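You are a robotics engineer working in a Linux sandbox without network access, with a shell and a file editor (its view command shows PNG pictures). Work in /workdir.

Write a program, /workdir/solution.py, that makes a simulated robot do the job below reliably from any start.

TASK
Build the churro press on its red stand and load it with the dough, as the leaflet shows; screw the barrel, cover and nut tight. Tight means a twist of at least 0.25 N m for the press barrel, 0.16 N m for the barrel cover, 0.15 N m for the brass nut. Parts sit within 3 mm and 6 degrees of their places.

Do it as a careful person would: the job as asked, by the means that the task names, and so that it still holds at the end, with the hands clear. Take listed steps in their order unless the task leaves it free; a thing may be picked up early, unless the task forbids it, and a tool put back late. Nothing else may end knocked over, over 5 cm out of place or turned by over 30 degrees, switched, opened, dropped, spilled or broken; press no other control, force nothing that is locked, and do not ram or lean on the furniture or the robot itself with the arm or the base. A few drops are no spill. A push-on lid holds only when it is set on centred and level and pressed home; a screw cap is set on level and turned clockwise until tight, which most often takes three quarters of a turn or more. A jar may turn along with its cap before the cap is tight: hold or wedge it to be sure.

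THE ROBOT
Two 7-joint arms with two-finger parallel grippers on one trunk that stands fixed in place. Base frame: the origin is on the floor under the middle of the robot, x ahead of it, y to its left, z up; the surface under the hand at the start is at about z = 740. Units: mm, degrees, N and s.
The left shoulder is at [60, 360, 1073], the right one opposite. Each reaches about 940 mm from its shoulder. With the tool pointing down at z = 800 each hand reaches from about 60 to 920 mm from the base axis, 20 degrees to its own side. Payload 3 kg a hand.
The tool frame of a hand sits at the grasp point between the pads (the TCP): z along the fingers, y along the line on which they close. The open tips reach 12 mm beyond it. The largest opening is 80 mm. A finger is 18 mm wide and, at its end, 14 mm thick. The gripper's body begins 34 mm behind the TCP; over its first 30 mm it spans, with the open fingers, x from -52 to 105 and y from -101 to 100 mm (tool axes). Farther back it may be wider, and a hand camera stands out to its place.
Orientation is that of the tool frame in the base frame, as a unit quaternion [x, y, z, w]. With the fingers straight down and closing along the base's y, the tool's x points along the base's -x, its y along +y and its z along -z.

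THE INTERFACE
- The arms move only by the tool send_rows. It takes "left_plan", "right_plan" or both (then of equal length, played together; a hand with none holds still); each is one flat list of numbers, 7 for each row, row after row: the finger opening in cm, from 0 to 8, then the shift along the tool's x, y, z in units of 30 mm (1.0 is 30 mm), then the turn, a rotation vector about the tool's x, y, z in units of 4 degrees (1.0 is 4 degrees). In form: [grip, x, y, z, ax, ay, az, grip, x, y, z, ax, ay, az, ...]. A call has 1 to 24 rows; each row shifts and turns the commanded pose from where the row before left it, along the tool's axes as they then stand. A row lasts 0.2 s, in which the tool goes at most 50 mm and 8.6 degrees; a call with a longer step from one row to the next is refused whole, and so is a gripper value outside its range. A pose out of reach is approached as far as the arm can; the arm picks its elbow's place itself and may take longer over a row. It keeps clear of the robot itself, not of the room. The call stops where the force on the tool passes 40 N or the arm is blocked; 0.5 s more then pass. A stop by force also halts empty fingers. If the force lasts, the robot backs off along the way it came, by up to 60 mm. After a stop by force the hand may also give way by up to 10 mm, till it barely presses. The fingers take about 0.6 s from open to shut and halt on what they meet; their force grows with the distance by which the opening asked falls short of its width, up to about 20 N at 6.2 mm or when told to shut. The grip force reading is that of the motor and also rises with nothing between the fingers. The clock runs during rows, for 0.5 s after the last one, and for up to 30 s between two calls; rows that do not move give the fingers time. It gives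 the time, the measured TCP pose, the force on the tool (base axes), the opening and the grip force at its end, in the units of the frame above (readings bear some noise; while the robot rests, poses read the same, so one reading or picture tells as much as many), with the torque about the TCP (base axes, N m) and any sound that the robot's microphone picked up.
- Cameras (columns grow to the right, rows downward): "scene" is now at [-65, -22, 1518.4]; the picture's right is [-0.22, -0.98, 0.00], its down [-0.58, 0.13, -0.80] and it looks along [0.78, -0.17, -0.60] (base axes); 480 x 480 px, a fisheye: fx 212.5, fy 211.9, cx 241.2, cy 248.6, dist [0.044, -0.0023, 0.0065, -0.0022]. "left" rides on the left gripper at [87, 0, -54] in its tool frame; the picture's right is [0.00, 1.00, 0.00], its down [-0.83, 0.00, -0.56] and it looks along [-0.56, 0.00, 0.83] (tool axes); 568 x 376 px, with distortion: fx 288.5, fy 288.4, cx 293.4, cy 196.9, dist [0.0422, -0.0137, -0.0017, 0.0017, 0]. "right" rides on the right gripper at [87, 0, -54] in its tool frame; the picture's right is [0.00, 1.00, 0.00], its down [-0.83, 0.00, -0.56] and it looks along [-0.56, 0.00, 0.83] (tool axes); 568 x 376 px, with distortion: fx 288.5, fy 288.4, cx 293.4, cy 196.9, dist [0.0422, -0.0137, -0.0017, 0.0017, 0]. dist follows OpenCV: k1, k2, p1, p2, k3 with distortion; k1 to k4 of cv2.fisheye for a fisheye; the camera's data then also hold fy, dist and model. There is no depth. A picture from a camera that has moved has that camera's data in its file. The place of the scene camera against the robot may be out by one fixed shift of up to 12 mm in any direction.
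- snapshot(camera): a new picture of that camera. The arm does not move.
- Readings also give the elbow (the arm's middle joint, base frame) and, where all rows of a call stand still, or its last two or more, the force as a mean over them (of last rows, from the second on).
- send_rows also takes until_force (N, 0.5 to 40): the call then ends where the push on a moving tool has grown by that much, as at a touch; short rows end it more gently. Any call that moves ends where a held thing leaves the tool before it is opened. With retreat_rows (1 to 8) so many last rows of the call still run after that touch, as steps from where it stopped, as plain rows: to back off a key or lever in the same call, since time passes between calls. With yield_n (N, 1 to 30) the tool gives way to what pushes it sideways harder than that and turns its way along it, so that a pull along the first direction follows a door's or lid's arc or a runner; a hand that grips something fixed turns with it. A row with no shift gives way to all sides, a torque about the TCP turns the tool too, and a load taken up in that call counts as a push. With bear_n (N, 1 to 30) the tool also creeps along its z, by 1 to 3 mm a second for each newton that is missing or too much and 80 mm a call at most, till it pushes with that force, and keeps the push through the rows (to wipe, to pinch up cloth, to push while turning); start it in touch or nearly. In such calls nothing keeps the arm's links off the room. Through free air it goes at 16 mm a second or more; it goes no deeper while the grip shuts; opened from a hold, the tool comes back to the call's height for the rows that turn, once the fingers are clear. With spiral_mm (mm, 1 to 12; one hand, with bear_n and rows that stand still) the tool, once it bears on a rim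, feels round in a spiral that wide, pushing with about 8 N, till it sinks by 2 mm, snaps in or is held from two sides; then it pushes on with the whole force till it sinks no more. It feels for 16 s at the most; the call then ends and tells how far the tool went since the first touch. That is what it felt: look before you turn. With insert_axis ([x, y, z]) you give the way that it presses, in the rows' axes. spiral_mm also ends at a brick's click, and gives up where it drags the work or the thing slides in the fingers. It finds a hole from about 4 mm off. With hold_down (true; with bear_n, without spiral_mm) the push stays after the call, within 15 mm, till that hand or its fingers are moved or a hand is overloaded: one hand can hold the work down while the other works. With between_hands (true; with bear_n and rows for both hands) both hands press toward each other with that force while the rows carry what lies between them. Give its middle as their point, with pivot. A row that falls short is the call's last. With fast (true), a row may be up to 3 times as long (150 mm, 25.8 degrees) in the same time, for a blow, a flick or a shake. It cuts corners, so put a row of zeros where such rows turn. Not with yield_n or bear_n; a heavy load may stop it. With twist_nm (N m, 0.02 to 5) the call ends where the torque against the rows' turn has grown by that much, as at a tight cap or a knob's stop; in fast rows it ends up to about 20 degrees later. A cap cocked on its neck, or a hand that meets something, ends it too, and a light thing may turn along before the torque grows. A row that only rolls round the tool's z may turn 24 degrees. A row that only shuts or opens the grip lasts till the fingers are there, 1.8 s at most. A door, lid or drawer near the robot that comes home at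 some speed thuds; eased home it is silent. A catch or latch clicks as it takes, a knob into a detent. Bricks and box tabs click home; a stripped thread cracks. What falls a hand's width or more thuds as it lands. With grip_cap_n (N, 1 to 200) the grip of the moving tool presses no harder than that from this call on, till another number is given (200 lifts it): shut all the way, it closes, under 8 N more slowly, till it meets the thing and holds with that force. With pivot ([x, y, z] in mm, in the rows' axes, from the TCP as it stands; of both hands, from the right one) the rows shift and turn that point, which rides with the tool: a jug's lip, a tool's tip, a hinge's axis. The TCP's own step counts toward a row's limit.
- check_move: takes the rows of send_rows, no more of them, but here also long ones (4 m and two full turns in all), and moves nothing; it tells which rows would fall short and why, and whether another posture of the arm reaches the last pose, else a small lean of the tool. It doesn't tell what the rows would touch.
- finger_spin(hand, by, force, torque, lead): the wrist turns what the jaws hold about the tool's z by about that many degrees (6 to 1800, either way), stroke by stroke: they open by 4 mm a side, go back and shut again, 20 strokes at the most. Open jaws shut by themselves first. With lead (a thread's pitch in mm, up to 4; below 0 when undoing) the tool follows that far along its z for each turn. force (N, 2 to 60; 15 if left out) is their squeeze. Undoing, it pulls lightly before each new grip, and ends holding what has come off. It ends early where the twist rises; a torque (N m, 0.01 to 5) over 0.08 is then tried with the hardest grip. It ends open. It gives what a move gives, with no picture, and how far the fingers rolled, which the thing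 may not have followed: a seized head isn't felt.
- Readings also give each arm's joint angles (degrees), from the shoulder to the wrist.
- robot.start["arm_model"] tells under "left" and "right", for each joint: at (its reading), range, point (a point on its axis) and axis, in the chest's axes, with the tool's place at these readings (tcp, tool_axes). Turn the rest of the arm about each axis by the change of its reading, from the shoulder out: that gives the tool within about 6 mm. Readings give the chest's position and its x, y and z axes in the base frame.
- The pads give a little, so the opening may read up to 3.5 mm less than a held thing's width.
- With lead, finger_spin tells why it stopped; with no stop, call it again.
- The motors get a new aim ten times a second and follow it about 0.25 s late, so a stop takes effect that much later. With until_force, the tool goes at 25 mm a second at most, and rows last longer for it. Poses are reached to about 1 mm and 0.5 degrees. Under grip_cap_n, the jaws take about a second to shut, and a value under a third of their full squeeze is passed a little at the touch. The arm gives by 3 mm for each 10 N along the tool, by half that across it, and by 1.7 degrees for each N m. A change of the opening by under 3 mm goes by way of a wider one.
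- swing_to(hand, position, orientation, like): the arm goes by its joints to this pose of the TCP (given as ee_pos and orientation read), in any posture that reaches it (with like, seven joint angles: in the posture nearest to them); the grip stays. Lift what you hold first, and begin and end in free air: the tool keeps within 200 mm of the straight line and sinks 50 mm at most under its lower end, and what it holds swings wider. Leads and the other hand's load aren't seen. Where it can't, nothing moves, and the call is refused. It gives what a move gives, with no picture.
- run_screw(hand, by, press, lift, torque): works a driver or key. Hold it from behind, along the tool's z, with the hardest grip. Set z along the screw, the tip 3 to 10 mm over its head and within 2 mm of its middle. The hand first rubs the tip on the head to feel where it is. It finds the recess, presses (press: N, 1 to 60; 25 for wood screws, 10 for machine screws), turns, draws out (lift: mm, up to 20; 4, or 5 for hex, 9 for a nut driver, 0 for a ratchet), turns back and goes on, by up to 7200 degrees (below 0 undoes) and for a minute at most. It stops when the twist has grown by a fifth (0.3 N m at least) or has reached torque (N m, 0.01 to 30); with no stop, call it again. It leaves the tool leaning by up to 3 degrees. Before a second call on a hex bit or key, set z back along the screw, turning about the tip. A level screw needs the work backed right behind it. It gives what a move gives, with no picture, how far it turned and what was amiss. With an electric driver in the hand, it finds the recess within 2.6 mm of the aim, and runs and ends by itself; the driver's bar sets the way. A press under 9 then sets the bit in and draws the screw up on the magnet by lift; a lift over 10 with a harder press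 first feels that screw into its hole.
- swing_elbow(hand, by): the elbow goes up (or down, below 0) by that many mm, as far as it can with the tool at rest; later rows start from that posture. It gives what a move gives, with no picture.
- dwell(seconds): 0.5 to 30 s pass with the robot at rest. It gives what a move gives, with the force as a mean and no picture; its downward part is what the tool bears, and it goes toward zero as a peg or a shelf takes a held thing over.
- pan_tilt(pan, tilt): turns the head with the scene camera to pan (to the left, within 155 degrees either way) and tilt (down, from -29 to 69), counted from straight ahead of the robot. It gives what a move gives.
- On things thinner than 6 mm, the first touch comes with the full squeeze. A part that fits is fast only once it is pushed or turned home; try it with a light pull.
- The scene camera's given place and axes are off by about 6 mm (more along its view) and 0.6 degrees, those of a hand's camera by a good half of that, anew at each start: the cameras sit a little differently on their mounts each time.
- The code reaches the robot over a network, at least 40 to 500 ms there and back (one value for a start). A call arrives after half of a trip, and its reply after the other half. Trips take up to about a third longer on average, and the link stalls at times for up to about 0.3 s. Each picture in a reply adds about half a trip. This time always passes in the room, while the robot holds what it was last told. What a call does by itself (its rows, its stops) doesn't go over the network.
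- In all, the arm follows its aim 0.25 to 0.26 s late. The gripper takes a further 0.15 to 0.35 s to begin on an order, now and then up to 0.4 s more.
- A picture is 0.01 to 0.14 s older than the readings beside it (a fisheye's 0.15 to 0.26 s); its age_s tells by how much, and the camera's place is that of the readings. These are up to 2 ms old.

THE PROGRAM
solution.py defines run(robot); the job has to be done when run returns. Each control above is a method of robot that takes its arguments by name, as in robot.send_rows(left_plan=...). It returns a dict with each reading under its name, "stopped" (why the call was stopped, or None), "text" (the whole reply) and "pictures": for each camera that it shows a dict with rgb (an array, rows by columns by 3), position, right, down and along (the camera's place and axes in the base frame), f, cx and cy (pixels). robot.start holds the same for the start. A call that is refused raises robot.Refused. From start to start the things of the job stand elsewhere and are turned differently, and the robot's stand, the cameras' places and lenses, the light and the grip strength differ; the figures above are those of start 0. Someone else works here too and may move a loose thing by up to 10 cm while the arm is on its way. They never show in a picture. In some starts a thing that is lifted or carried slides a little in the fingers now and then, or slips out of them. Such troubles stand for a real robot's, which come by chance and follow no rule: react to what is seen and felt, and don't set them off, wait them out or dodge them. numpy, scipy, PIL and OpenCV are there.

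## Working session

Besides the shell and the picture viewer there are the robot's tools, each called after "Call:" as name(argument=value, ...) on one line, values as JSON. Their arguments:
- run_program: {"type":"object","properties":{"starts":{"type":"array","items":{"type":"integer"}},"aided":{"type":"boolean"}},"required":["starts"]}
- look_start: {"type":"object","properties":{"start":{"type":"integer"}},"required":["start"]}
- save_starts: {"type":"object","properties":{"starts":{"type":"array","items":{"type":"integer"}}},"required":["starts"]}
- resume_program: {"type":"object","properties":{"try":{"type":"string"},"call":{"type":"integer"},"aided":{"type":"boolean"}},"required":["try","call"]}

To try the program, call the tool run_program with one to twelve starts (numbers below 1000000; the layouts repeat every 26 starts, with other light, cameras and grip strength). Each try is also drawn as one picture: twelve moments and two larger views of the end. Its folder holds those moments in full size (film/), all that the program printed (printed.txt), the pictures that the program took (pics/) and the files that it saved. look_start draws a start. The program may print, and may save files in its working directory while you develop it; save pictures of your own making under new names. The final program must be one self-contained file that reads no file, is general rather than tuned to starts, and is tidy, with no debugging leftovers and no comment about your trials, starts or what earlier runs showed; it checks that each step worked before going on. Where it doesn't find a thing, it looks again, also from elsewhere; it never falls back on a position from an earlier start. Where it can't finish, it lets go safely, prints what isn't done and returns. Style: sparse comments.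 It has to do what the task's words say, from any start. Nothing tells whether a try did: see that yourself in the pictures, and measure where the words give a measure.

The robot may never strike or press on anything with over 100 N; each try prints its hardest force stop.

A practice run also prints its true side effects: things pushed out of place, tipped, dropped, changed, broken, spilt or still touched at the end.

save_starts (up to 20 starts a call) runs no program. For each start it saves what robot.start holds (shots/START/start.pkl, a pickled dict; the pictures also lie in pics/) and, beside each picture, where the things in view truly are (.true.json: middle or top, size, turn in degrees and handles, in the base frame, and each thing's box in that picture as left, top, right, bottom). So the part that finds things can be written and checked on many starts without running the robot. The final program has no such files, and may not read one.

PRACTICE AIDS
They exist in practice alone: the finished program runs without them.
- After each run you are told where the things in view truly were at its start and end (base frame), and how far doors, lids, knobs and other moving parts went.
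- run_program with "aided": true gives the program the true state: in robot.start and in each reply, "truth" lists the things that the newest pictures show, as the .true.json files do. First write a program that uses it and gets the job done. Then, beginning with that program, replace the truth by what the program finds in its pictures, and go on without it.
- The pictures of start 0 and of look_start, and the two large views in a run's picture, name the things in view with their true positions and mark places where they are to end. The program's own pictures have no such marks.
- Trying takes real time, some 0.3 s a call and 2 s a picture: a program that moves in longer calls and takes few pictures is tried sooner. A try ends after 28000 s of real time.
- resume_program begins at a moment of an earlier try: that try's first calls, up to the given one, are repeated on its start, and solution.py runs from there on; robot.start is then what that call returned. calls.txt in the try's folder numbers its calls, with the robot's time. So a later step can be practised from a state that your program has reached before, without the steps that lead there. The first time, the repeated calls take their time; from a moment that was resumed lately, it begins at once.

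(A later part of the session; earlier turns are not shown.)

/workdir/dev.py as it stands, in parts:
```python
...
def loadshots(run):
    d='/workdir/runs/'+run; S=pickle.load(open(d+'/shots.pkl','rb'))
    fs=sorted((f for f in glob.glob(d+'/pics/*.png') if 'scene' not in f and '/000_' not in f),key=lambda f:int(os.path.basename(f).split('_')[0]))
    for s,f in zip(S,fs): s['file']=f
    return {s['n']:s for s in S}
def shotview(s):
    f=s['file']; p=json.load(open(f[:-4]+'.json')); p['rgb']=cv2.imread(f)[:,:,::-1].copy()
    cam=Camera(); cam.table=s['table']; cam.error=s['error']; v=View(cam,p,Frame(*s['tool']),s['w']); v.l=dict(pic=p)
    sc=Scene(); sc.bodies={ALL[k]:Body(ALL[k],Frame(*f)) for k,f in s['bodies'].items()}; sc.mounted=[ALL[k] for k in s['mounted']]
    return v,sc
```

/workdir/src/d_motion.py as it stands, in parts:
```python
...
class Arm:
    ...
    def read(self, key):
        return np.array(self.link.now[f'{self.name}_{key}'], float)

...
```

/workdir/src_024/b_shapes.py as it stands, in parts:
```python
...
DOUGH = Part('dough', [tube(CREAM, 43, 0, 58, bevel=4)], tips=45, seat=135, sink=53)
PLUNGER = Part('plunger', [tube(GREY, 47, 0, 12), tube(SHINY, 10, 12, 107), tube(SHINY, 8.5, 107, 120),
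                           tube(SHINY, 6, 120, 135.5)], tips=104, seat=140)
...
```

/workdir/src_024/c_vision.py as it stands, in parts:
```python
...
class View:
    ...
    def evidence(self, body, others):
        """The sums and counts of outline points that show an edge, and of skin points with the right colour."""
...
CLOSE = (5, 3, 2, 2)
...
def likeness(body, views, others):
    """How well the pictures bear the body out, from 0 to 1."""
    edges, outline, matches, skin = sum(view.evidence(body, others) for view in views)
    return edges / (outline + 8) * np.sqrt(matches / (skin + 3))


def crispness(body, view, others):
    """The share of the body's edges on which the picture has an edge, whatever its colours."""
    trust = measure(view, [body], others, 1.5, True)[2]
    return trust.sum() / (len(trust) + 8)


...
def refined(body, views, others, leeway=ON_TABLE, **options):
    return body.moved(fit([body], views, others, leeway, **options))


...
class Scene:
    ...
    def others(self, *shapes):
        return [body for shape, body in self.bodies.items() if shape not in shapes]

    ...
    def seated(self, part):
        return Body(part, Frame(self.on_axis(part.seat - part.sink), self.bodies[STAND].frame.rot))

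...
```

```bash
cd /workdir && cat src/e_plan.py
```

```text
# ---------------------------------------------------------------- planning

Move = namedtuple('Move', 'cost arm pose hover opening end_yaw body', defaults=[None, None])
PALM_POINTS = Shape('palm', PALM).rims[0]
RAKE = 80.0


def reach_below(tilt):
    """How far the lowest corner of a finger lies under the grasp point."""
    return 12 * np.cos(np.radians(tilt)) + 9.5 * abs(np.sin(np.radians(tilt)))


def gripped(body, pose):
    """The body in the tool's frame once the pads have centred it."""
    body = body.moved(pose.frame.inverse())
    axis = body.frame.rot[:, 2]
    if abs(axis[1]) < 0.7:
        body = body.moved(Frame(np.zeros(3), turn(np.degrees(np.cross(axis, unit(axis * [1, 0, 1]))))))
    return body.moved(Frame(body.middle * [0, -1, 0], np.eye(3)))


def usual_load(part, tilt):
    pose = Pose(UP * (part.tips + reach_below(tilt)), 0.0, tilt)
    return gripped(Body(part, Frame(np.zeros(3), np.eye(3))), pose)


def levelling(load):
    """The tilt of the tool at which the load stands upright or, failing that, lies flat; and whether it stands."""
    x, y, z = load.frame.rot[:, 2]
    tilt = float(np.degrees(np.arctan2(x, -z)))
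    if abs(y) > 0.7:
        return 0.0, False
    return (tilt, True) if abs(tilt) < 62 else (wrap(tilt + 90, 180), False)


def setting(load, spot, yaw):
    """The tool pose in which the load rests on the spot."""
    pose = Pose(np.zeros(3), float(yaw), levelling(load)[0])
    body = load.moved(pose.frame)
    return pose._replace(pos=spot - vec(body.middle[:2], body.cloud[:, 2].min()))


def windings(arm, spot, yaw, step):
    """The yaws that many degrees apart which the wrist might reach over the spot, clockwise."""
    first = yaw + step * np.floor((arm.kin.heading(spot) + 205 - yaw) / step)
    return np.arange(first, arm.kin.heading(spot) - 205, -step)


def cheapest(moves):
    return min((move for move in moves if move and np.isfinite(move.cost)), key=lambda move: move.cost, default=None)


class Space:
    """The points that an arm has to keep clear of."""

    def __init__(self, arm, clouds):
        self.kin = arm.kin
        self.points = np.vstack(clouds)
        self.around = cache(lambda cell: self.points[(np.abs(self.points - 60 * np.array(cell)) < 250).all(1)])
        self.tall = cKDTree(self.points[self.points[:, 2] > TABLE + 60], balanced_tree=False)

    def crowding(self, pose, opening, margin=0.0, load=None):
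        """A cost that grows as the hand nears things, infinite within the margin."""
        frame = pose.frame
        if frame.pos[2] + (PALM_POINTS @ frame.rot[2]).min() < TABLE + 4 + margin:
            return np.inf
        local = frame.local(self.around(tuple(np.round(frame.points(UP * -70) / 60))))
        if load:
            near = local[norm(local - load.middle) < load.shape.size + margin]
            if load.moved(frame).cloud[:, 2].min() < TABLE + margin or load.distance(near).min(initial=99) < margin:
                return np.inf
        x, y, z = local.T
        local = local[(x > -75) & (x < 135) & (np.abs(y) < 125) & (z < 35)]
        if not len(local):
            return 0.0
        gaps = np.array([solid.distance(local).min() - allowance
                         for solids, allowance in ((fingers(opening), 0.3), (PALM, 4)) for solid in solids])
        return np.inf if gaps.min() < margin else 0.3 * (np.maximum(0, 1 - gaps / 12) ** 2).sum()

    def postures(self, poses):
        """The joint angles for the poses and what they cost, infinite where the arm cannot take them."""
        joints, reached = self.kin.solve(poses)
        gaps = self.tall.query(self.kin.limbs(joints), distance_upper_bound=120)[0].min(1) - LINK_RADIUS
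        costs = self.kin.strain(joints, [pose.tilt for pose in poses]) + ramp(-gaps, -45, -8)
        return joints, np.where(reached & (gaps > 8), costs, np.inf)

    def efforts(self, poses, hovers):
        return self.postures(poses + hovers)[1].reshape(2, -1).max(0)

    def descent(self, pose, hover, opening):
        return max(self.crowding(pose.towards(hover, t), opening) for t in (0, 0.3, 0.65, 1))

    def passable(self, start, goal, opening, margin, load):
        count = 2 + int(max(norm(goal.pos - start.pos) / 22, np.hypot(goal.yaw - start.yaw, goal.tilt - start.tilt) / 10))
        poses = [start.towards(goal, t) for t in np.linspace(0, 1, count)]
        if margin and any(self.crowding(pose, opening, margin, load) == np.inf for pose in poses):
            return False
        joints, costs = self.postures(poses)
        return np.isfinite(costs[1:]).all() and np.abs(np.diff(joints, axis=0)).max() < 45


class Planner:
    def __init__(self, scene, arms):
        self.scene, self.arms = scene, arms
        self.chance = np.random.default_rng(0)
        self.whims = {}
        self.variety = 0.0

    def partner(self, arm):
        return self.arms[arm is self.arms[0]]

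    def space(self, arm, bodies, extra=()):
        other = self.partner(arm)
        return Space(arm, [body.cloud for body in bodies]
                     + [BACK_SHELF.cloud, other.cloud if other.busy else other.rest_cloud, *extra])

    def vary(self, amount):
        """Makes later choices differ from the ones that failed."""
        self.variety, self.whims = amount, {}

    def preference(self, arm, pose):
        key = arm.name, round(pose.yaw / 30), round(pose.tilt / 10)
        whim = self.whims.setdefault(key, self.chance.random())
        return self.variety * whim + abs(pose.yaw - arm.aim.yaw) / 2000 - 0.15 * pose.near(arm.aim.at(pose.pos[2]), 12, 5)

    def route(self, arm, goal):
        """Waypoints that rise, cross over and come down to the goal."""
        start, load = arm.aim, arm.load
        space = self.space(arm, self.scene.others(load and load.shape))
        opening = max(arm.jaws, arm.opening)
        ups, downs = ([pose] + [pose.raised(rise) for rise in (25, 60, 110, 170, 240, 320) if pose.pos[2] + rise < 1170]
                      for pose in (start, goal))
        middle, shoulder = start.towards(goal, 0.5), arm.kin.shoulder
        vias = [Pose(vec(shoulder[:2] + reach * unit(middle.pos[:2] - shoulder[:2]), height), middle.yaw)
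                for reach in (450, 600) for height in (950, 1090, 1170)]
        nodes = ups + downs + vias
        first, last, via = np.split(np.arange(len(nodes)), [len(ups), len(ups) + len(downs)])

        def length(path):
            return norm(np.diff([start.pos, *(nodes[i].pos for i in path), goal.pos], axis=0)).sum() + 100 * len(path)

        @cache
        def passable(a, b, margin):
            return a == b or space.passable(nodes[a], nodes[b], opening, margin, load)

        paths = sorted([*product(first, last), *product(first, via, last)], key=length)
        for margin, path in product((20, 8), paths):
            if (passable(0, path[0], 0) and passable(path[-1], len(ups), 0)
                    and all(passable(a, b, margin) for a, b in zip(path, path[1:]))):
                return [nodes[i] for i in path if i not in (0, len(ups))] + [goal]
        raise Trouble(f'the {arm.name} hand finds no clear way')

    def grips(self, arm, body):
        """The ways to take hold of a body, each with a cost and the body as the hand would treat it."""
        part = body.shape
        if body.frame.lean < 45:
            yaws = windings(arm, body.middle, body.frame.yaw if part.period else 0, 180 if part is HANDLE else 15)
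            for tilt, shift, yaw in product((0, 12, -12, 24, -24, 50), (0, 32, -32) if part is HANDLE else (0,), yaws):
                spot = body.frame.points(vec(shift, 0, part.tips)) + UP * reach_below(tilt)
                kept_lean = abs(body.frame.rot[:, 2] @ about_z(yaw)[:, 0])
                yield abs(tilt) / 25 + abs(shift) / 30 + 8 * kept_lean, Pose(spot, yaw, tilt), body
        else:
            flipped = Body(part, body.frame.then(Frame(UP * part.height, about_y(180))))
            ways = [(body, 0, depth) for depth in (0.2, 0.45)]
            if part is DOUGH:
                ways += [(flipped, 0, 0.2), (flipped, 0, 0.45), (body, 90, 0.5)]
            for (lying, across, depth), tilt in product(ways, (0, 12, 24, 40, 50, -12, -24)):
                for yaw in windings(arm, body.middle, bearing(lying.frame.rot[:, 2]) + across, 180):
                    spot = lying.frame.points(UP * part.height * (1 - depth))
                    spot[2] = max(spot[2], TABLE + 1.5 + reach_below(tilt))
                    yield depth, Pose(spot, yaw, tilt), lying

    def grasp(self, part, destination=None, obstacles=None):
        """The best way to pick the part up so that it can go on to the destination, or None."""
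        body = self.scene.bodies[part]
        obstacles = self.scene.others(part) if obstacles is None else obstacles
        if any(overlaps(body.moved(Frame(UP * rise, np.eye(3))), [other], 1.5, 1) for rise in (8, 20)
               for other in obstacles if other.shape in self.scene.loose and other.middle[2] > body.middle[2]):
            return None
        options, onward, best = [], {}, None
        top = body.cloud[:, 2].max()
        for arm in self.arms:
            space = self.space(arm, obstacles)
            costs, poses, bodies = zip(*self.grips(arm, body))
            hovers = [pose.at(max(top + 12 + reach_below(pose.tilt), pose.pos[2] + 35)) for pose in poses]
            costs = space.efforts(list(poses), hovers) + costs + [self.preference(arm, pose) for pose in poses]
            options += [(Move(cost, arm, pose, hover, None, body=held), space)
                        for cost, pose, hover, held in zip(costs, poses, hovers, bodies) if np.isfinite(cost)]
        for move, space in sorted(options, key=lambda option: option[0].cost):
            known = [m.cost for key, m in onward.items() if m and key[0] == move.arm.name]
            ahead = min(known, default=0) if body.frame.lean < 45 else 0
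            if best and move.cost + ahead + 0.02 > best.cost:
                continue
            load = gripped(move.body, move.pose)
            if min(solid.distance(load.cloud).min() for solid in PALM) < 1:
                continue
            move = cheapest(move._replace(opening=opening, cost=move.cost + extra + space.descent(move.pose, move.hover, opening))
                            for opening, extra in ((min(80, span(load) + 24), 0), (span(load) + 11, 0.4)))
            if move and destination:
                kept = load.frame.rot if part is COLLAR else load.frame.rot[:, 2]
                key = move.arm.name, *np.round(vec(load.frame.pos, 10 * kept.ravel()))
                if key not in onward:
                    onward[key] = destination(move.arm, load)
                move = onward[key] and move._replace(cost=move.cost + onward[key].cost)
            best = cheapest([best, move])
        return best

    def lowerings(self, arm, load, spot, yaws, height, space):
        """For each yaw, the move that brings the load down on the spot from that height and lets it go."""
        poses = [setting(load, spot, yaw) for yaw in yaws]
        hovers = [pose.raised(height - spot[2]) for pose in poses]
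        opening = span(load) + 13
        return [Move(cost + (space.descent(pose, hover, opening) if np.isfinite(cost) else 0), arm, pose, hover, opening)
                for cost, pose, hover in zip(space.efforts(poses, hovers), poses, hovers)]

    def preferred(self, moves):
        return cheapest(move._replace(cost=move.cost + self.preference(move.arm, move.pose)) for move in moves)

    def sweep(self, arm, load, spot, height, space, least):
        """The longest clockwise turn of the load on the spot, as a move to its start with the yaw of its end."""
        moves = self.lowerings(arm, load, spot, windings(arm, spot, 0, 10), height, space)
        costs = np.array([move.cost for move in moves])
        runs = ndimage.find_objects(ndimage.label(costs < costs.min() + 0.6)[0])
        run = max((moves[cells] for cells, in runs), key=len, default=[])
        if 10 * (len(run) - 1) < least:
            return None
        return run[0]._replace(cost=costs.min() + 8 / len(run), end_yaw=run[-1].pose.yaw)

    def seat(self, arm, load):
        """The best way to bring the load to its seat on the press, or None."""
        part, scene = load.shape, self.scene
        spot, height = scene.on_axis(part.seat), scene.top + 20
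        space = self.space(arm, scene.others(part))
        tilt, stands = levelling(load)
        if not stands or abs(tilt) > 30 and part not in (COVER, DOUGH) or part is HANDLE and abs(load.middle[0]) > 20:
            return None
        if part.thread or part is HANDLE:
            return self.sweep(arm, load, spot, height, space, 100 if part is HANDLE else 30)
        yaws = windings(arm, spot, 0, 20)
        if part is COLLAR:
            yaw = scene.bodies[STAND].frame.yaw - load.moved(setting(load, spot, 0).frame).frame.yaw
            yaws = windings(arm, spot, yaw, 180)
        return self.preferred(self.lowerings(arm, load, spot, yaws, height, space))

    def free_spots(self, part):
        """Roomy places on the table that both arms reach."""
        spots = np.array([(x, y, TABLE) for x in range(370, 730, 20) for y in range(-300, 301, 20)], float)
        room = np.full(len(spots), 75.0)
        for body in self.scene.others(part):
            tall = body.shape is STAND or body.cloud[:, 2].max() > TABLE + 40
            room = np.minimum(room, body.distance(spots + 5 * UP) - part.radius - 60 * tall)
        reaches = np.array([norm(spots[:, :2] - arm.kin.shoulder[:2]) for arm in self.arms])
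        worth = room - np.maximum(0, reaches.max(0) - 680) / 2 - np.maximum(0, 450 - reaches.min(0)) / 2
        worth -= norm(spots - self.scene.on_axis(0)) / 50
        chosen = []
        for spot in spots[np.argsort(-worth)[:60]]:
            if all(norm(spot - other) > 70 for other in chosen):
                chosen.append(spot)
        return chosen[:3]

    def spot(self, arm, load):
        """The best way to stand the load on a free place of the table, or None."""
        space = self.space(arm, self.scene.others(load.shape))
        for rank, spot in enumerate(self.free_spots(load.shape)):
            move = self.preferred(self.lowerings(arm, load, spot, windings(arm, spot, 0, 30), TABLE + 35, space))
            if move:
                return move._replace(cost=move.cost + rank + 4 * (not levelling(load)[1]))
        return None

    def screwing(self, part, arms=None, extra=(), least=30):
        """The best way to grip a mounted part and turn it on, or None."""
        spot = self.scene.seated(part).frame.pos
        moves = []
        for arm in arms or [arm for arm in self.arms if not arm.busy]:
            space = self.space(arm, self.scene.others(part), extra)
            for tilt in (50, 58) if part is COVER else (0, 15, -15):
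                move = self.sweep(arm, usual_load(part, tilt), spot, self.scene.top + 15 - part.tips, space, least)
                moves.append(move and move._replace(cost=move.cost + abs(tilt) / 30))
        return cheapest(moves)

    def steadying(self, yaws):
        """The best way for one hand to hold an end of the handle, lying at one of the yaws,
        that leaves the other hand room to turn the nut."""
        centre = self.scene.on_axis(HANDLE.seat + HANDLE.height / 2)
        options = []
        for arm in self.arms:
            space = self.space(arm, self.scene.others(HANDLE))
            poses = [Pose(centre + np.sign(tilt) * about_z(wound) @ [50, 0, 0], wound, tilt) for yaw in yaws
                     for wound in windings(arm, centre, yaw, 180) for tilt in (60.0, 75.0, 90.0, -60.0, -75.0, -90.0)]
            hovers = [pose.raised(50) for pose in poses]
            joints = arm.kin.solve(poses)[0]
            costs = space.efforts(poses, hovers) + [self.preference(arm, pose) for pose in poses]
            costs -= [0.3 * (abs(wrap(pose.yaw - self.scene.bodies[STAND].frame.yaw, 180)) < 1) for pose in poses]
            options += [(Move(cost + space.descent(pose, hover, 48), arm, pose, hover, 48.0), posture)
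                        for cost, pose, hover, posture in zip(costs, poses, hovers, joints) if np.isfinite(cost)]
        moves = []
        for move, posture in sorted(options, key=lambda option: option[0].cost)[:24]:
            cloud = move.arm.kin.cloud(posture, move.pose.frame, 24)
            other = self.partner(move.arm)
            space = self.space(other, self.scene.others(NUT), [cloud])
            turning = self.sweep(other, usual_load(NUT, 0), self.scene.seated(NUT).frame.pos, self.scene.top + 10, space, 30)
            moves.append(turning and move._replace(cost=move.cost + turning.cost))
        return cheapest(moves)

    def raking(self, part):
        """The best way to set the fingertips down behind a part and draw it nearer, or None."""
        body, others = self.scene.bodies[part], self.scene.others(part)
        moves = []
        for arm, heading in product(self.arms, (0, 25, -25, 50, -50)):
            away, across = about_z(heading).T[:2]
            ends = [body.moved(Frame(-away * RAKE * share, np.eye(3))) for share in (0.5, 1)]
            if any(overlaps(end, others, 1) for end in ends):
                continue
            space = self.space(arm, others)
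            opening = min(60, 0.3 * np.ptp(body.cloud @ across))
            depth = ((body.cloud - body.middle) @ away).max() + 16
            poses = [Pose(vec((body.middle + away * depth)[:2], TABLE + 2 + reach_below(tilt)), yaw, tilt)
                     for yaw in windings(arm, body.middle, heading, 180) for tilt in range(-40, 41, 8)]
            hovers = [pose.at(body.cloud[:, 2].max() + 30) for pose in poses]
            for cost, pose, hover in zip(space.efforts(poses, hovers), poses, hovers):
                if np.isfinite(cost):
                    cost += max(space.descent(pose, end, opening) for end in (hover, pose.shifted(-away * RAKE)))
                    moves.append(Move(cost + abs(heading) / 25, arm, pose, hover, opening, body=ends[1]))
        return self.preferred(moves)

    def blocker(self, part):
        """A loose neighbour that has to go before the part can be picked up, or None."""
        scene, body = self.scene, self.scene.bodies[part]
        near = sorted(neighbours(body, [scene.bodies[other] for other in scene.loose], 110),
                      key=lambda other: other.distance(body.cloud).min())
        movable = [other.shape for other in near if self.grasp(other.shape, self.spot)]
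        freeing = [shape for shape in movable if self.grasp(part, self.spot, scene.others(part, shape))]
        return (freeing + movable + [None])[0]

    def shut_in(self, part):
        """Whether the growing press will keep the hands from the part by the time that it is needed."""
        fixed = self.scene.others(*STEPS) + [self.scene.seated(earlier) for earlier in STEPS[:STEPS.index(part)]]
        return not self.grasp(part, None, fixed)
```

```bash
cd /workdir && cat exp_drop.py; cat lg.py; for r in 028_start0 028_start7 024_start20; do echo == $r; grep -n -B14 "no clear way" runs/$r/log.txt | cut -c1-230 | head -60; done
```

```text
def _drop_work(self):
    self.get_bearings()
    rng = np.random.default_rng(int(self.link.now['left_ee_pos'][0] * 10))
    for part in rng.permutation(len(STEPS)):
        part = STEPS[part]
        try:
            arm = self.take(part, None)
            high = {COLLAR: 110, NOZZLE: 120, RING: 120, BARREL: 130, DOUGH: 210, PLUNGER: 210}.get(part, 300)
            h = rng.uniform(0.4, 1) * high
            here = arm.aim
            spots = self.plan.free_spots(part)
            spot = min(spots, key=lambda s: norm(s[:2] - here.pos[:2]))
            bottom = arm.load.moved(arm.frame).cloud[:, 2].min()
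            goal = here._replace(pos=vec(spot[:2], here.pos[2] - bottom + TABLE + h))
            d = unit(vec(rng.normal(size=2), 0))
            self.travel(arm, goal.shifted(-d * 70))
            steps = line(arm.aim, goal.shifted(d * 40), speed=rng.uniform(15, 30))
            rows, w = [], span(arm.load) + 4
            arm.load = None
            self.scene.bodies.pop(part)
            arm.send(steps[:1])
            arm.jaws = w
            arm.send(steps[1:])
            self.link('dwell', seconds=1.5)
            arm.move(arm.aim.raised(40))
            r = self.link('snapshot', camera='scene')
            t = [t for t in r.get('truth') or [] if _SH.get(t['name'].split()[-1]) is part]
            print('DROP', part.name, 'h%.0f' % h, goal.pos.round(), [(x['centre'], x['tilt']) for x in t])
            if t:
                self.scene.bodies[part] = resting(part, about_z(t[0]['yaw']) @ about_y(t[0]['tilt']), np.array(t[0]['centre']))
        except Trouble as e:
            print('trouble', part.name, e)
            self.free_hands()
    for arm in self.arms:
        arm.jaws = 80.0
        self.photographs(arm, [Pose(vec(x, arm.side * y, z), arm.side * yaw, tilt) for x, y, z, yaw, tilt in VIEWPOINTS[0]])


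Job.work = _drop_work
import sys,re
f=sys.argv[1]; a,b=int(sys.argv[2]),int(sys.argv[3]); mode=sys.argv[4] if len(sys.argv)>4 else ''
for i,l in enumerate(open(f'runs/{f}/log.txt').read().split('\n')[a-1:b],a):
    l=re.sub(r' +',' ',l).strip().replace('[ ','[').replace(' ]',']').replace('send_ ','')
    if 'TRUTH' in l: l=re.sub(r'(board|nut) d\[[^;]*(74\d|750)\.\][^;]*;','',l); l=re.sub(r'd\[[^\]]*\] dy\S+ ','',l) if 'd' not in mode else l
    l=re.sub(r'STOP stopped in row (\d+) \(\w+ hand\):? (the )?',r'STOP\1 ',l).replace('force on the tool changed by as much as was asked','touch')
    l=re.sub(r'M\[\S+ \S+ (\S+)\]',r'M\1',l) if 'm' not in mode else l
    if 'q' in mode and (re.match(r'#\d+ t\S+ [lr][12] ',l) and 'STOP' not in l and '=' not in l or l.startswith(('photo','< track','> track','> look','> travel','> shut','> in_hand','> approach','> twist','> close_on','> confirm'))): continue
    print(l[:int(sys.argv[5]) if len(sys.argv)>5 else 170])
== 028_start0
64-   #27 t59.0 swing r ([ 740.9 -177.2  910.2] y125.1 t0.1) F[ 0.2 -0.7 -0.2] M[0.00 0.03 0.00] w80.1 j [  12.   37.    3.   88.   -3.   54. -109.] 
65-  photo #28 right j [  12.   37.    3.   88.   -3.   54. -109.]
66-  > travel right ([ 740.5 -176.9  910. ] y35.1 t0.0)
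67-   #29 t62.9 send_ r14 ([ 740.1 -176.4  910.2] y35.2 t-0.0) F[-0.7  0.6  0.8] M[0.03 -0.02 -0.04] w80.1 
68-   #30 t64.2 swing r ([ 740.6 -176.9  909.8] y35.2 t0.1) F[ 0.9  0.5 -0.4] M[0.03 0.02 0.01] w80.1 j [ 12.  37.   3.  88.  -3.  54. -19.] 
69-  photo #31 right j [ 12.  37.   3.  88.  -3.  54. -19.]
70-  > travel right ([ 740.5 -176.9  910. ] y-54.9 t0.0)
71-   #32 t68.1 send_ r14 ([ 740.7 -177.3  909.9] y-55.1 t0.0) F[-0.6  0.8 -1. ] M[-0.02 0.00 -0.03] w80.1 
72-   #33 t69.5 swing r ([ 740.1 -176.4  910.1] y-55.0 t-0.1) F[-1.  -1.1  0.5] M[0.02 0.01 -0.01] w80.1 j [13. 37.  3. 88. -2. 54. 71.] 
73-  photo #34 right j [13. 37.  3. 88. -2. 54. 71.]
74- > photographs left [([ 740.5 -176.9  910. ] y-148.3 t0.0) ([ 740.5 -176.9  910. ] y-58.3 t0.0) ([ 740.5 -176.9  910. ] y31.7 t0.0)]
75-  > travel left ([ 740.5 -176.9  910. ] y-148.3 t0.0)
76-   #35 t73.2 send_ r13 ([ 449.  -520.  1099.8] y-0.1 t0.1) F[ 0.5 -0.4 -0.5] M[0.00 -0.03 0.02] w80.1 
77-   #36 t74.3 swing r ([ 449.6 -519.6 1099.9] y-0.1 t0.1) F[-0.7  0.6 -0.3] M[0.02 0.02 0.00] w80.1 j [-16. -23.  -6. 138.  -3.  65. -20.] 
78:  ! travel the left hand finds no clear way
79-  > travel left ([ 740.5 -176.9  910. ] y-58.3 t0.0)
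80:  ! travel the left hand finds no clear way
81-  > travel left ([ 740.5 -176.9  910. ] y31.7 t0.0)
82:  ! travel the left hand finds no clear way
--
213-  > look right handle
214-   photo #103 right j [ -7.  36.  -0. 113.   0.  31.  14.]
215-   > track handle 
216-   < track True
217-  TRUTH handle d[-0.2 -1.8  0.1] dy0 T[ 665. -430.  747.] y-21 t0;
218- < approach Move(-0.1 right ([ 664.8 -431.8  754. ] y-20.9 t0.0) o48 None)
219- > close_on Move(-0.1 right ([ 664.8 -431.8  754. ] y-20.9 t0.0) o48 None) <handle [ 664.8 -431.8  747.1] y159 l0.0>
220-  #104 t206.3 send_ r1 ([ 664.6 -431.6  789.1] y-20.6 t0.1) F[ 0.   0.1 -0.8] M[-0.06 -0.04 0.00] w48.2 
221-  #105 t208.6 send_ r8 ([ 664.7 -431.7  753. ] y-20.6 t0.1) F[-0.5 -0.5 -1. ] M[0.03 -0.01 -0.02] w48.2 until_force=7 
222-  > shut right <handle [ 664.8 -431.8  747.1] y159 l0.0>
223-   #106 t210.1 send_ r1 ([ 664.7 -431.7  753. ] y-20.6 t0.1) F[ 0.6 -0.5 -0.3] M[0.01 0.01 0.01] w23.6 
224- #107 t211.9 send_ r5 ([ 664.9 -431.7  788.7] y-20.6 t0.1) F[-0.4  0.  -0.2] M[-0.04 -0.02 -0.02] w23.6 
225-< take right
226-> travel right ([ 365.3 -253.4  901.2] y-20.9 t0.0)
227:! travel the right hand finds no clear way
== 028_start7
262-  #146 t281.6 send_ l8 ([756.7 320.  758.1] y30.1 t0.1) F[ 0.3 -0.3  0.2] M[-0.04 -0.01 0.02] w60.2 until_force=7 
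263-  > shut left <star nozzle [757.  320.5 747. ] y0 l0.0>
264-   #147 t283.4 send_ l1 ([756.7 319.9 757.8] y30.1 t0.1) F[-0.3  0.5 -0.5] M[-0.01 0.00 -0.03] w35.3 
265- #148 t285.2 send_ l5 ([756.6 319.9 791.2] y30.1 t0.1) F[-0.5 -0.9 -0.4] M[0.05 0.01 -0.02] w35.3 
266-< take left
267-> travel left ([430.1 224.  841.6] y30.0 t0.0)
268- #149 t288.7 send_ l14 ([430.6 224.4 842. ] y30.1 t0.1) F[-0.6 -0.6 -1.6] M[0.00 0.00 0.01] w35.3 
269-#150 t289.6 send_ l1 ([416.  233.5 842.2] y30.3 t0.1) F[ 0.3 -0.6 -1.2] M[0.01 0.03 0.00] w35.3 
270-#151 t292.2 send_ l5 ([335.2 281.5 840.7] y30.3 t0.2) F[-0.4 -0.4  0. ] M[-0.01 0.00 0.01] w40.4 
271-#152 t294.5 dwell l ([335.2 281.4 841. ] y30.3 t0.1) F[ 0.2 -0.6  0. ] M[0.00 0.03 0.01] w40.4 r ([ 450.2 -519.7 1100. ] y0.0 t-0.2) F[-0.7 -0.2 -0.6] M[-0.01 -0.01 -0.03] w14.1 seconds=1.5 
272-#153 t296.0 send_ l4 ([334.3 281.2 881.8] y30.3 t0.1) F[ 0.3 -0.3  0.5] M[-0.03 -0.01 -0.02] w40.4 
273-> take barrel cover None
274- > approach  barrel cover
275-  > travel right ([ 596.1 -308.5  797. ] y0.0 t0.0)
276:  ! travel the left hand finds no clear way
277: ! approach the left hand finds no clear way
278:! take the left hand finds no clear way
279-> free_hands
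280- > let_go left 53.4 922
281-  #155 t299.0 send_ l6 ([334.6 281.1 920.9] y30.3 t0.1) F[ 0.3  0.6 -0.7] M[0.01 -0.04 -0.01] w53.5 
282-> take brass nut None
283- > approach  brass nut
284-  > travel left ([ 563.1 -193.9  790.5] y30.0 t0.0)
285:  ! travel the left hand finds no clear way
286: ! approach the left hand finds no clear way
287:! take the left hand finds no clear way
288-> free_hands
289- > let_go left 66.5 962
290-  #156 t302.1 send_ l6 ([335.6 281.4 961.4] y30.3 t0.1) F[ 0.4 -0.5  0.9] M[0.00 -0.02 0.02] w66.3 
291-> photographs left [([ 430.  440. 1120.] y0.0 t15.0) ([ 430.  130. 1120.] y0.0 t15.0) ([ 660.   90. 1080.] y25.0 t0.0) ([ 680.  470. 1080.] y-35.0 t0.0)]
292- > travel left ([ 430.  440. 1120.] y0.0 t15.0)
293: ! travel the left hand finds no clear way
294- > travel left ([ 430.  130. 1120.] y0.0 t15.0)
295: ! travel the left hand finds no clear way
296- > travel left ([ 660.   90. 1080.] y25.0 t0.0)
297: ! travel the left hand finds no clear way
298- > travel left ([ 680.  470. 1080.] y-35.0 t0.0)
299: ! travel the left hand finds no clear way
300-> photographs right [([ 430. -440. 1120.] y0.0 t15.0) ([ 430. -130. 1120.] y0.0 t15.0) ([ 660.  -90. 1080.] y-25.0 t0.0) ([ 680. -470. 1080.] y35.0 t0.0)]
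301- > travel right ([ 430. -440. 1120.] y0.0 t15.0)
302: ! travel the left hand finds no clear way
303- > travel right ([ 430. -130. 1120.] y0.0 t15.0)
304: ! travel the left hand finds no clear way
305- > travel right ([ 660.  -90. 1080.] y-25.0 t0.0)
306: ! travel the left hand finds no clear way
307- > travel right ([ 680. -470. 1080.] y35.0 t0.0)
308: ! travel the left hand finds no clear way
== 024_start20
213-     > look right handle
214-      photo #108 right j [  25.   73.   -6.   54.  -16.   24. -143.]
215-      > track handle 
216-      < track True
217-     TRUTH collar d[-1.2 -1.3 -0. ] dy0 T[619. 237. 753.] y-93 t0; ring d[-1.1 -1.6 -0. ] dy0 T[477. 417. 743.] y40 t0; roll d[ -1.5  -1.2 -12. ] dy0 T[765. 348. 781.] y-29 t0;
218-    < approach Move(1.1 right ([863.1 -51.9 757.2] y180.0 t32.0) o36 None)
219-    #109 t214.7 send_ r1 ([862.9 -51.7 784. ] y180.0 t31.9) F[-0.7  0.4 -0.4] M[-0.01 -0.02 0.01] w36.2 
220-    #110 t216.5 send_ r6 ([863.  -51.5 757.6] y179.9 t31.9) F[ 0.1  0.  -0.3] M[0.05 -0.03 0.00] w36.2 until_force=5 
221-    #111 t220.7 send_ r18 ([783.3 -51.8 757.9] y180.0 t31.9) F[ 0.1 -0.2 -0.2] M[0.01 -0.03 -0.01] w36.2 until_force=8 
222-    #112 t222.2 send_ r4 ([783.8 -52.2 784. ] y180.0 t31.9) F[ 0.7  0.4 -0.2] M[0.00 0.02 0.00] w36.2 
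223- > mount nozzle collar
224-  > take nozzle collar 
225-   > approach  nozzle collar
226-    > travel left ([617.8 235.7 800.5] y-2.7 t0.0)
227:    ! travel the right hand finds no clear way
228:   ! approach the right hand finds no clear way
229:  ! take the right hand finds no clear way
230: ! mount the right hand finds no clear way
231:! step the right hand finds no clear way
```

```bash
cd /workdir && cat dev.py t_track.py t_hand.py t_plan.py
```

```text
import json,glob,pickle,sys,os,time
SRC=''.join(open(f).read() for f in sorted(glob.glob('/workdir/src/[a-c]_*.py')) if 'motion' not in f)
exec(compile(SRC,'SRC','exec'))
np.set_printoptions(precision=2, suppress=True, linewidth=200)
SH=dict(stand=STAND,collar=COLLAR,nozzle=NOZZLE,ring=RING,barrel=BARREL,roll=DOUGH,plunger=PLUNGER,cover=COVER,handle=HANDLE,nut=NUT,board=BOARD)
def tbody(t):
    sh=SH.get(t['name'].split()[-1])
    if sh is None: return None
    R=about_z(t['yaw'])
    if t['tilt']>3: R=about_z(t['yaw'])@about_y(t['tilt'])
    c=np.array(t['centre'],float)
    H={STAND:64,NUT:19}.get(sh,sh.height)
    pos=c-R[:,2]*H/2
    if t['tilt']<=1:
        for z in (740,752):
            if abs(pos[2]-z)<1: pos[2]=z
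    return Body(sh,Frame(pos,R))
def loadrun(d):
    L=json.load(open(d+'/log.json'))
    fs=sorted(f for f in glob.glob(d+'/pics/*.png') if 'scene' not in f and '/000_' not in f)
    for l,f in zip(L,fs):
        p=json.load(open(f[:-4]+'.json')); p['rgb']=cv2.imread(f)[:,:,::-1].copy(); l['pic']=p; l['file']=f
        l['tool']=Frame(np.array(l['pos']),np.array(l['rot']))
    return L
RUNS=sorted(glob.glob('/workdir/runs/019_*')+glob.glob('/workdir/runs/020_*'))
def views_of(L):
    cams={'left':Camera(),'right':Camera()}
    V=[]
    for l in L:
        v=View(cams[l['arm']],l['pic'],l['tool'],l['w']); v.l=l; V.append(v)
    return cams,V
def truths(L):
    T={}
    for l in L:
        for t in l['truth']: T[t['name'].split()[-1]]=t
    return T
def draw(v,bodies,k=2,others=(),only=None,hand=False):
    im=cv2.resize(v.l['pic']['rgb'][:,:,::-1],None,fx=k,fy=k,interpolation=cv2.INTER_CUBIC)
    for b in (only or bodies):
        c=v.contour([b],[o for o in bodies if o is not b]+list(others))
        for p,i,o in zip(c.pixels,c.inner,c.outer):
            cv2.circle(im,tuple(np.round(((p+0.5)*k-0.5)*16).astype(int)),int(9*max(1,k/3)),(0,255,0) if i!=o and i<SHINY else (255,255,0),-1,cv2.LINE_AA,4)
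    if hand:
        for p in v.project(v.hand.frame.points(v.hand.shape.rims[0])): cv2.circle(im,tuple(np.round(p*k).astype(int)),1,(255,0,255),-1)
    return im
def crop(v,b,bodies,size=300,pad=1.15):
    P=v.project(b.cloud); c=(P.min(0)+P.max(0))/2; h=max((P.max(0)-P.min(0)).max()/2*pad,12); k=size/2/h
    M=np.array([[k,0,size/2-c[0]*k],[0,k,size/2-c[1]*k]])
    im=cv2.warpAffine(v.l['pic']['rgb'][:,:,::-1],M,(size,size),flags=cv2.INTER_CUBIC)
    ct=v.contour([b],[o for o in bodies if o.shape is not b.shape])
    for p,i,o in zip(ct.pixels,ct.inner,ct.outer):
        cv2.circle(im,tuple(np.round((M@[*p,1])*16).astype(int)),11,(0,255,0) if i!=o and i<SHINY else (255,255,0),-1,cv2.LINE_AA,4)
    return im
MOUNT=Frame(vec(87,0,-54),Rotation.from_matrix(np.array([[0,1,0],[-0.83,0,-0.56],[-0.56,0,0.83]]).T).as_matrix())
def loadpic(f,w=80):
    p=json.load(open(f[:-4]+'.json')); p['rgb']=cv2.imread(f)[:,:,::-1].copy()
    eye=Frame(np.array(p['position']),Rotation.from_matrix(np.array([p['right'],p['down'],p['along']]).T).as_matrix())
    return dict(pic=p,file=f,tool=eye.then(MOUNT.inverse()),w=w,arm='left' if 'left' in f else 'right')
ALL={s.name:s for s in [*SH.values(),LEAFLET]}
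def loadshots(run):
    d='/workdir/runs/'+run; S=pickle.load(open(d+'/shots.pkl','rb'))
    fs=sorted((f for f in glob.glob(d+'/pics/*.png') if 'scene' not in f and '/000_' not in f),key=lambda f:int(os.path.basename(f).split('_')[0]))
    for s,f in zip(S,fs): s['file']=f
    return {s['n']:s for s in S}
def shotview(s):
    f=s['file']; p=json.load(open(f[:-4]+'.json')); p['rgb']=cv2.imread(f)[:,:,::-1].copy()
    cam=Camera(); cam.table=s['table']; cam.error=s['error']; v=View(cam,p,Frame(*s['tool']),s['w']); v.l=dict(pic=p)
    sc=Scene(); sc.bodies={ALL[k]:Body(ALL[k],Frame(*f)) for k,f in s['bodies'].items()}; sc.mounted=[ALL[k] for k in s['mounted']]
    return v,sc
from dev import *
import re
name=sys.argv[1]
for run in sys.argv[2:]:
    S=loadshots(run); log=open(f'runs/{run}/log.txt').read()
    for n,p in re.findall(r'photo #(\d+) [^\n]*\n *> track ([a-z ]+?) *\n',log):
        s=S[int(n)]; part=ALL[p]
        if name!='all' and name not in p: continue
        v,sc=shotview(s); body=sc.bodies[part]; others=sc.others(part)
        T={t['name'].split()[-1]:t for t in s['truth']}; t=[t for k,t in T.items() if SH.get(k) is part]
        out=[]
        for reaches in (((), CLOSE), ((20, 12, 7, 4), FINE)):
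            b=body.moved(fit([body],[v],others,ON_TABLE,*reaches))
            out.append('L%.2f C%.2f e%s'%(likeness(b,[v],others),crispness(b,v,others),(b.middle-t[0]['centre']).round(1) if t else '?'))
        neg=[]
        for d in ((60,0),(-60,0),(0,60),(0,-60),(25,25),(-25,-25)):
            b=body.moved(Frame(vec(*d,0),np.eye(3))); b=b.moved(fit([b],[v],others,ON_TABLE,(),CLOSE)); neg.append(crispness(b,v,others))
        print(run[4:],n,p.split()[-1],*out,'true',t and (t[0]['centre'][2],t[0]['tilt']),'negC %.2f'%max(neg))
from dev import *
for run in sys.argv[1:]:
    S=loadshots(run); out=[]
    for n,s in S.items():
        if not s['held']: continue
        sh=ALL[s['held']]; t=[t for t in s['truth'] if SH.get(t['name'].split()[-1]) is sh]
        if not t: out.append(f'{n} {sh.name} no truth'); continue
        t=t[0]; b=Body(sh,Frame(*s['bodies'][sh.name])); tool=Frame(*s['tool']); yaw=bearing(tool.rot[:,1])-90
        d=(np.array(t['centre'])-b.middle)@about_z(yaw)
        out.append('%d %s d%s tilt %.0f(%.1f) dy%.0f w%.1f'%(n,sh.name.split()[-1],d.round(1),t['tilt'],b.frame.lean,wrap(t['yaw']-b.frame.yaw,180) if sh.period else 0,s['w']))
    print(run); print('\n'.join(out))
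import json,glob,pickle,sys,time
exec(compile(''.join(open(f).read() for f in sorted(glob.glob('/workdir/src/[a-f]_*.py'))),'SRC','exec'))
np.set_printoptions(precision=1, suppress=True, linewidth=200)
SH=dict(stand=STAND,collar=COLLAR,nozzle=NOZZLE,ring=RING,barrel=BARREL,roll=DOUGH,plunger=PLUNGER,cover=COVER,handle=HANDLE,nut=NUT,board=BOARD)
def tbody(t):
    n=t['name'].split()[-1]; c=np.array(t['centre'],float)
    if n=='leaflet': R=about_z(t['yaw']+90); return Body(LEAFLET,Frame(vec(c[:2]-R[:2,0]*96,740),R@about_y(27)))
    sh=SH[n]; R=about_z(t['yaw'])@about_y(t['tilt'] if t['tilt']>3 else 0)
    pos=c-R[:,2]*{STAND:64,NUT:19}.get(sh,sh.height)/2
    for z in (740,752):
        if abs(pos[2]-z)<1 and t['tilt']<2: pos[2]=z
    return Body(sh,Frame(pos,R))
LYING=pickle.load(open('/workdir/lying.pkl','rb'))
class Rb:
    Refused=KeyError
def layout(n):
    r=Rb(); r.start=pickle.load(open(f'/workdir/shots/{n}/start.pkl','rb')); T={}
    for c in ('scene','left','right'):
        for t in json.load(open(f'/workdir/shots/{n}/pics/000_{c}.true.json'))['things']: T[t['name']]=t
    for d in glob.glob('/workdir/runs/0[12][90]_start*'):
        if d.split('/')[-1][:3] in ('019','020') and int(d.split('start')[-1])%26==n:
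            for l in json.load(open(d+'/log.json')):
                for t in l['truth']: T.setdefault(t['name'],t)
    job=Job(r); job.scene.bodies={b.shape:b for b in map(tbody,[t for t in T.values() if t['name'].split()[-1] in [*SH,'leaflet']])}
    for a in job.arms: a.aim=a.rest
    if n in LYING: job.scene.bodies[DOUGH]=Body(DOUGH,Frame(*LYING[n]))
    return job
def simulate(job,verbose=False):
    sc,pl=job.scene,job.plan; out=''
    def go(arm,goal):
        o=pl.partner(arm)
        if not o.aim.near(o.rest,1,1) and not o.busy: pl.route(o,o.rest); o.aim=o.rest
        r=pl.route(arm,goal); arm.aim=goal; return len(r)
    def carry(part,dest):
        m=pl.grasp(part,dest)
        if not m: raise Trouble(out+' no grasp '+part.name)
        a=m.arm; a.jaws=m.opening; go(a,m.hover); a.load=gripped(m.body,m.pose); a.jaws=0
        a.read=lambda k,a=a,w=span(a.load):np.array(w) if k=='opening' else Arm.read(a,k)
        d=dest(a,a.load); go(a,d.hover); sc.bodies[part]=a.load.moved(d.pose.frame); a.load=None; a.aim=d.hover.raised(10); return m,d
    def aside(part):
        nonlocal out
        for k in range(5):
            if pl.grasp(part,pl.spot): break
            if not pl.grasp(part,None,sc.others(*sc.loose)) and (r:=pl.raking(part)):
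                go(r.arm,r.hover); sc.bodies[part]=r.body; out+=' [rake %s %s c%.1f]'%(r.arm.name,r.pose,r.cost); continue
            b=pl.blocker(part)
            if not b: raise Trouble('stuck '+part.name)
            carry(b,pl.spot); out+=' [blocker %s]'%b.name.split()[-1]
            if pl.grasp(part,pl.seat): return
        m,d=carry(part,pl.spot); out+=' [aside %s %s%d]'%(part.name.split()[-1],m.arm.name[0],m.pose.tilt)
    for p in sc.loose:
        if pl.shut_in(p): out+=' shut-in'; aside(p)
    for p in STEPS:
        if p not in sc.bodies: sc.bodies[p]=sc.seated(p); sc.mounted.append(p); out+=' (no %s)'%p.name; continue
        for k in range(3):
            if pl.grasp(p,pl.seat): break
            aside(p)
        else: raise Trouble(out+' cannot mount '+p.name)
        m,d=carry(p,pl.seat); sc.bodies[p]=sc.seated(p); sc.mounted.append(p)
        out+=' %s:%s%s%s'%(p.name.split()[-1][:3],m.arm.name[0],'/t%d'%m.pose.tilt if m.pose.tilt else '','(%.1f)'%m.cost if m.cost>2.5 else '')
        if p.thread:
            s=pl.screwing(p); out+='~%s%d'%(s.arm.name[0],s.pose.yaw-s.end_yaw) if s else '~NONE'
    h=pl.steadying(sc.bodies[STAND].frame.yaw+np.arange(0,180,15)); out+=' help %s'%(h and '%s %d t%d c%.1f'%(h.arm.name[0],h.pose.yaw-h.arm.kin.heading(h.pose.pos),h.pose.tilt,h.cost))
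    if h: go(h.arm,h.hover)
    return out
if __name__=='__main__':
    for n in map(int,sys.argv[1:]):
        t0=time.time()
        try: out=simulate(layout(n))
        except Trouble as e: out='TROUBLE %s'%e
        print(n,out,'%.0fs'%(time.time()-t0),flush=True)
```

```bash
cd /workdir && export OMP_NUM_THREADS=1 OPENBLAS_NUM_THREADS=1 && cat > t_in.py <<'EOF'
from dev import *
import re
for run in sys.argv[1:]:
    S=loadshots(run); log=open(f'runs/{run}/log.txt').read()
    for p,n in re.findall(r'> check \w+ ([a-z ]+?) *\n *photo #(\d+)',log):
        if p not in ('press barrel','dough','plunger'): continue
        s=S[int(n)]; v,sc=shotview(s)
        out=[]
        for part in (DOUGH,PLUNGER):
            if part is DOUGH and p=='plunger': continue
            b=sc.seated(part); o=sc.others(part,PLUNGER) 
            e=v.evidence(b,o)
            f=refined(b,[v],o,rough=(),fine=CLOSE)
            out.append('%s L%.2f ev%s C%.2f Cf%.2f d%s'%(part.name,likeness(b,[v],o),e.round(),crispness(b,v,o),crispness(f,v,o),(f.middle-b.middle).round(1)))
        print(run[4:],n,p,*out,sep=' | ')
EOF
python t_in.py 024_start{24,2,20,12,15,5}; python t_hand.py 024_start{2,12} | awk 'length>0' | cut -c1-100; cat t_wind.py; ls runs | tail -30
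```

```text
start24 | 128 | press barrel | dough L0.00 ev[ 0. 24.  0. 50.] C0.00 Cf0.00 d[0. 0. 0.] | plunger L0.02 ev[ 1. 27.  4. 13.] C0.00 Cf0.05 d[1.4 2.7 0. ]
start24 | 144 | dough | dough L0.30 ev[14. 28. 43. 71.] C0.21 Cf0.24 d[-0.8 -0.7 -0. ] | plunger L0.00 ev[0. 1. 0. 0.] C0.04 Cf0.13 d[-2.4 -0.2  0. ]
start24 | 160 | plunger | plunger L0.19 ev[10. 41. 19. 21.] C0.59 Cf0.59 d[-0.1 -0.2  0. ]
start2 | 165 | press barrel | dough L0.00 ev[ 0. 25.  8. 60.] C0.00 Cf0.00 d[ 0.  0. -0.] | plunger L0.00 ev[ 0. 30.  0. 13.] C0.03 Cf0.09 d[ 6.8 -6.3  0. ]
start2 | 181 | dough | dough L0.12 ev[ 7. 26. 28. 68.] C0.29 Cf0.73 d[ 0.1  2.5 -0. ] | plunger L0.00 ev[0. 1. 0. 0.] C0.16 Cf0.29 d[-1. -1. -0.]
start2 | 196 | plunger | plunger L0.46 ev[23. 37. 16. 17.] C0.72 Cf0.79 d[ 1.1 -1.1 -0. ]
start20 | 212 | press barrel | dough L0.00 ev[ 0. 24.  0. 50.] C0.00 Cf0.00 d[0. 0. 0.] | plunger L0.00 ev[ 0. 27.  0. 13.] C0.01 Cf0.02 d[ 3.1 -0.7  0. ]
start20 | 261 | dough | dough L0.32 ev[16. 25. 30. 63.] C0.04 Cf0.35 d[ 4.4 -1.1  0. ] | plunger L0.00 ev[0. 2. 0. 0.] C0.05 Cf0.06 d[ 9.7 -1.5 -0. ]
start20 | 279 | plunger | plunger L0.38 ev[21. 41. 19. 21.] C0.74 Cf0.77 d[ 0.1 -0.4  0. ]
start12 | 203 | press barrel | dough L0.00 ev[ 0. 24.  1. 54.] C0.00 Cf0.01 d[ 0.1 -0.8 -0. ] | plunger L0.00 ev[ 0. 29.  3. 13.] C0.02 Cf0.03 d[-0.5 -0.2  0. ]
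start12 | 311 | dough | dough L0.17 ev[ 8. 27. 39. 69.] C0.13 Cf0.64 d[-2.  -2.8 -0. ] | plunger L0.00 ev[0. 1. 0. 0.] C0.21 Cf0.23 d[0.7 0.3 0. ]
start12 | 328 | plunger | plunger L0.28 ev[15. 40. 17. 19.] C0.66 Cf0.72 d[ 0.6 -0.7  0. ]
start15 | 175 | press barrel | dough L0.00 ev[ 0. 25.  3. 61.] C0.01 Cf0.13 d[-8.2 -3.8  0. ] | plunger L0.00 ev[ 1. 30.  0. 14.] C0.03 Cf0.07 d[-8.2 -3.4 -0. ]
start5 | 136 | press barrel | dough L0.00 ev[ 0. 25.  2. 56.] C0.00 Cf0.00 d[0. 0. 0.] | plunger L0.00 ev[ 0. 29.  2. 14.] C0.02 Cf0.06 d[ 7.6  0.2 -0. ]
start5 | 152 | dough | dough L0.28 ev[11. 29. 61. 74.] C0.13 Cf0.37 d[ 0.5  3.  -0. ] | plunger L0.00 ev[0. 2. 0. 0.] C0.07 Cf0.18 d[15.4  5.3 -0. ]
start5 | 170 | plunger | plunger L0.15 ev[ 7. 36. 19. 19.] C0.64 Cf0.72 d[-0.6  0.9  0. ]
024_start2
85 collar d[ 1.  -0.2 -0.3] tilt 0(0.1) dy-0 w47.2
101 nozzle d[ 1.1  0.2 -0.1] tilt 0(0.0) dy0 w35.0
117 ring d[0.1 0.2 0.7] tilt 0(0.2) dy0 w57.6
137 barrel d[ 1.  -0.2 -0.3] tilt 0(0.4) dy0 w57.7
177 dough d[-0.1 -0.2  0. ] tilt 0(0.2) dy0 w41.9
191 plunger d[-0.2 -0.  -0.3] tilt 0(0.1) dy0 w9.2
209 cover d[ 0.3 -0.6  0.2] tilt 0(0.1) dy0 w59.0
254 handle d[-0.2  0.1 -2.8] tilt 0(0.2) dy0 w23.5
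272 nut d[-2.2 -0.4  1.2] tilt 1(0.0) dy0 w25.0
024_start12
58 collar d[ 0.4 -0.   0.1] tilt 0(0.1) dy-0 w47.5
75 nozzle d[-0.4  0.2 -0.3] tilt 0(0.2) dy0 w35.0
91 nozzle d[-0.3 -0.5 -0.5] tilt 2(0.2) dy0 w35.4
109 nozzle d[-0.8  0.1  0.6] tilt 2(0.2) dy0 w35.1
126 ring d[-0.1  0.   0.5] tilt 1(0.1) dy0 w58.1
142 barrel d[  0.1  -0.4 -11.6] tilt 0(0.3) dy0 w57.7
150 barrel d[  0.5  -0.5 -11.1] tilt 0(0.1) dy0 w57.7
158 barrel d[ -1.8  -0.2 -11. ] tilt 2(0.0) dy0 w57.7
176 barrel d[-0.5  0.1 -0.5] tilt 0(0.2) dy0 w56.7
255 dough d[ 0.2  0.3 -1.3] tilt 180(0.1) dy0 w42.4
306 dough d[-1.1  0.2  0.4] tilt 180(0.1) dy0 w42.2
323 plunger d[-1.   0.4 -0.4] tilt 0(0.2) dy0 w9.1
380 cover d[ 0.  -0.3 -0.4] tilt 0(0.1) dy0 w58.5
448 handle d[-0.1 -0.1 -0.3] tilt 0(0.1) dy0 w23.8
502 nut d[-1.2 -0.4  0.7] tilt 0(0.2) dy0 w24.9
import re,sys
for run in sys.argv[1:]:
    L=open(f'runs/{run}/log.txt').read().split('\n'); print(run); part=None; tot={}; 
    i=0; lastyaw={}; instroke=False; seq=None
    for l in L:
        m=re.search(r'#\d+ t\S+ \w+ ([lr])\d* \(\[([^\]]*)\] y(\S+) t\S+\) F\[([^\]]*)\] M\[\S+ \S+ (\S+)\] w(\S+)',l)
        if '> stroke' in l: part=l.split()[-2]; instroke=True; y0=lastyaw[l.split()[2][0]]; arm=l.split()[2][0]
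        if '> wind_up' in l: seq=[]
        if m:
            lastyaw[m[1]]=float(m[3])
            if seq is not None: seq.append(m[5])
        if '< wind_up' in l or '! wind_up' in l:
            print('  ',part,'at %.0f'%(tot.get(part,0)+y0-lastyaw[arm]),l.split()[-1],' '.join(seq)); seq=None
        if '< stroke' in l or '! stroke' in l: tot[part]=tot.get(part,0)+y0-lastyaw[arm]
    print('   total',{k:round(v) for k,v in tot.items()})
020_start38
020_start41
020_start42
020_start44
020_start45
020_start46
020_start47
020_start48
020_start49
020_start51
021_start1
021_start2
021_start24
022_start24
023_start24
024_start12
024_start15
024_start2
024_start20
024_start24
024_start5
025_start5
026_start5
027_start5
028_start0
028_start13
028_start17
028_start3
028_start7
028_start9
```

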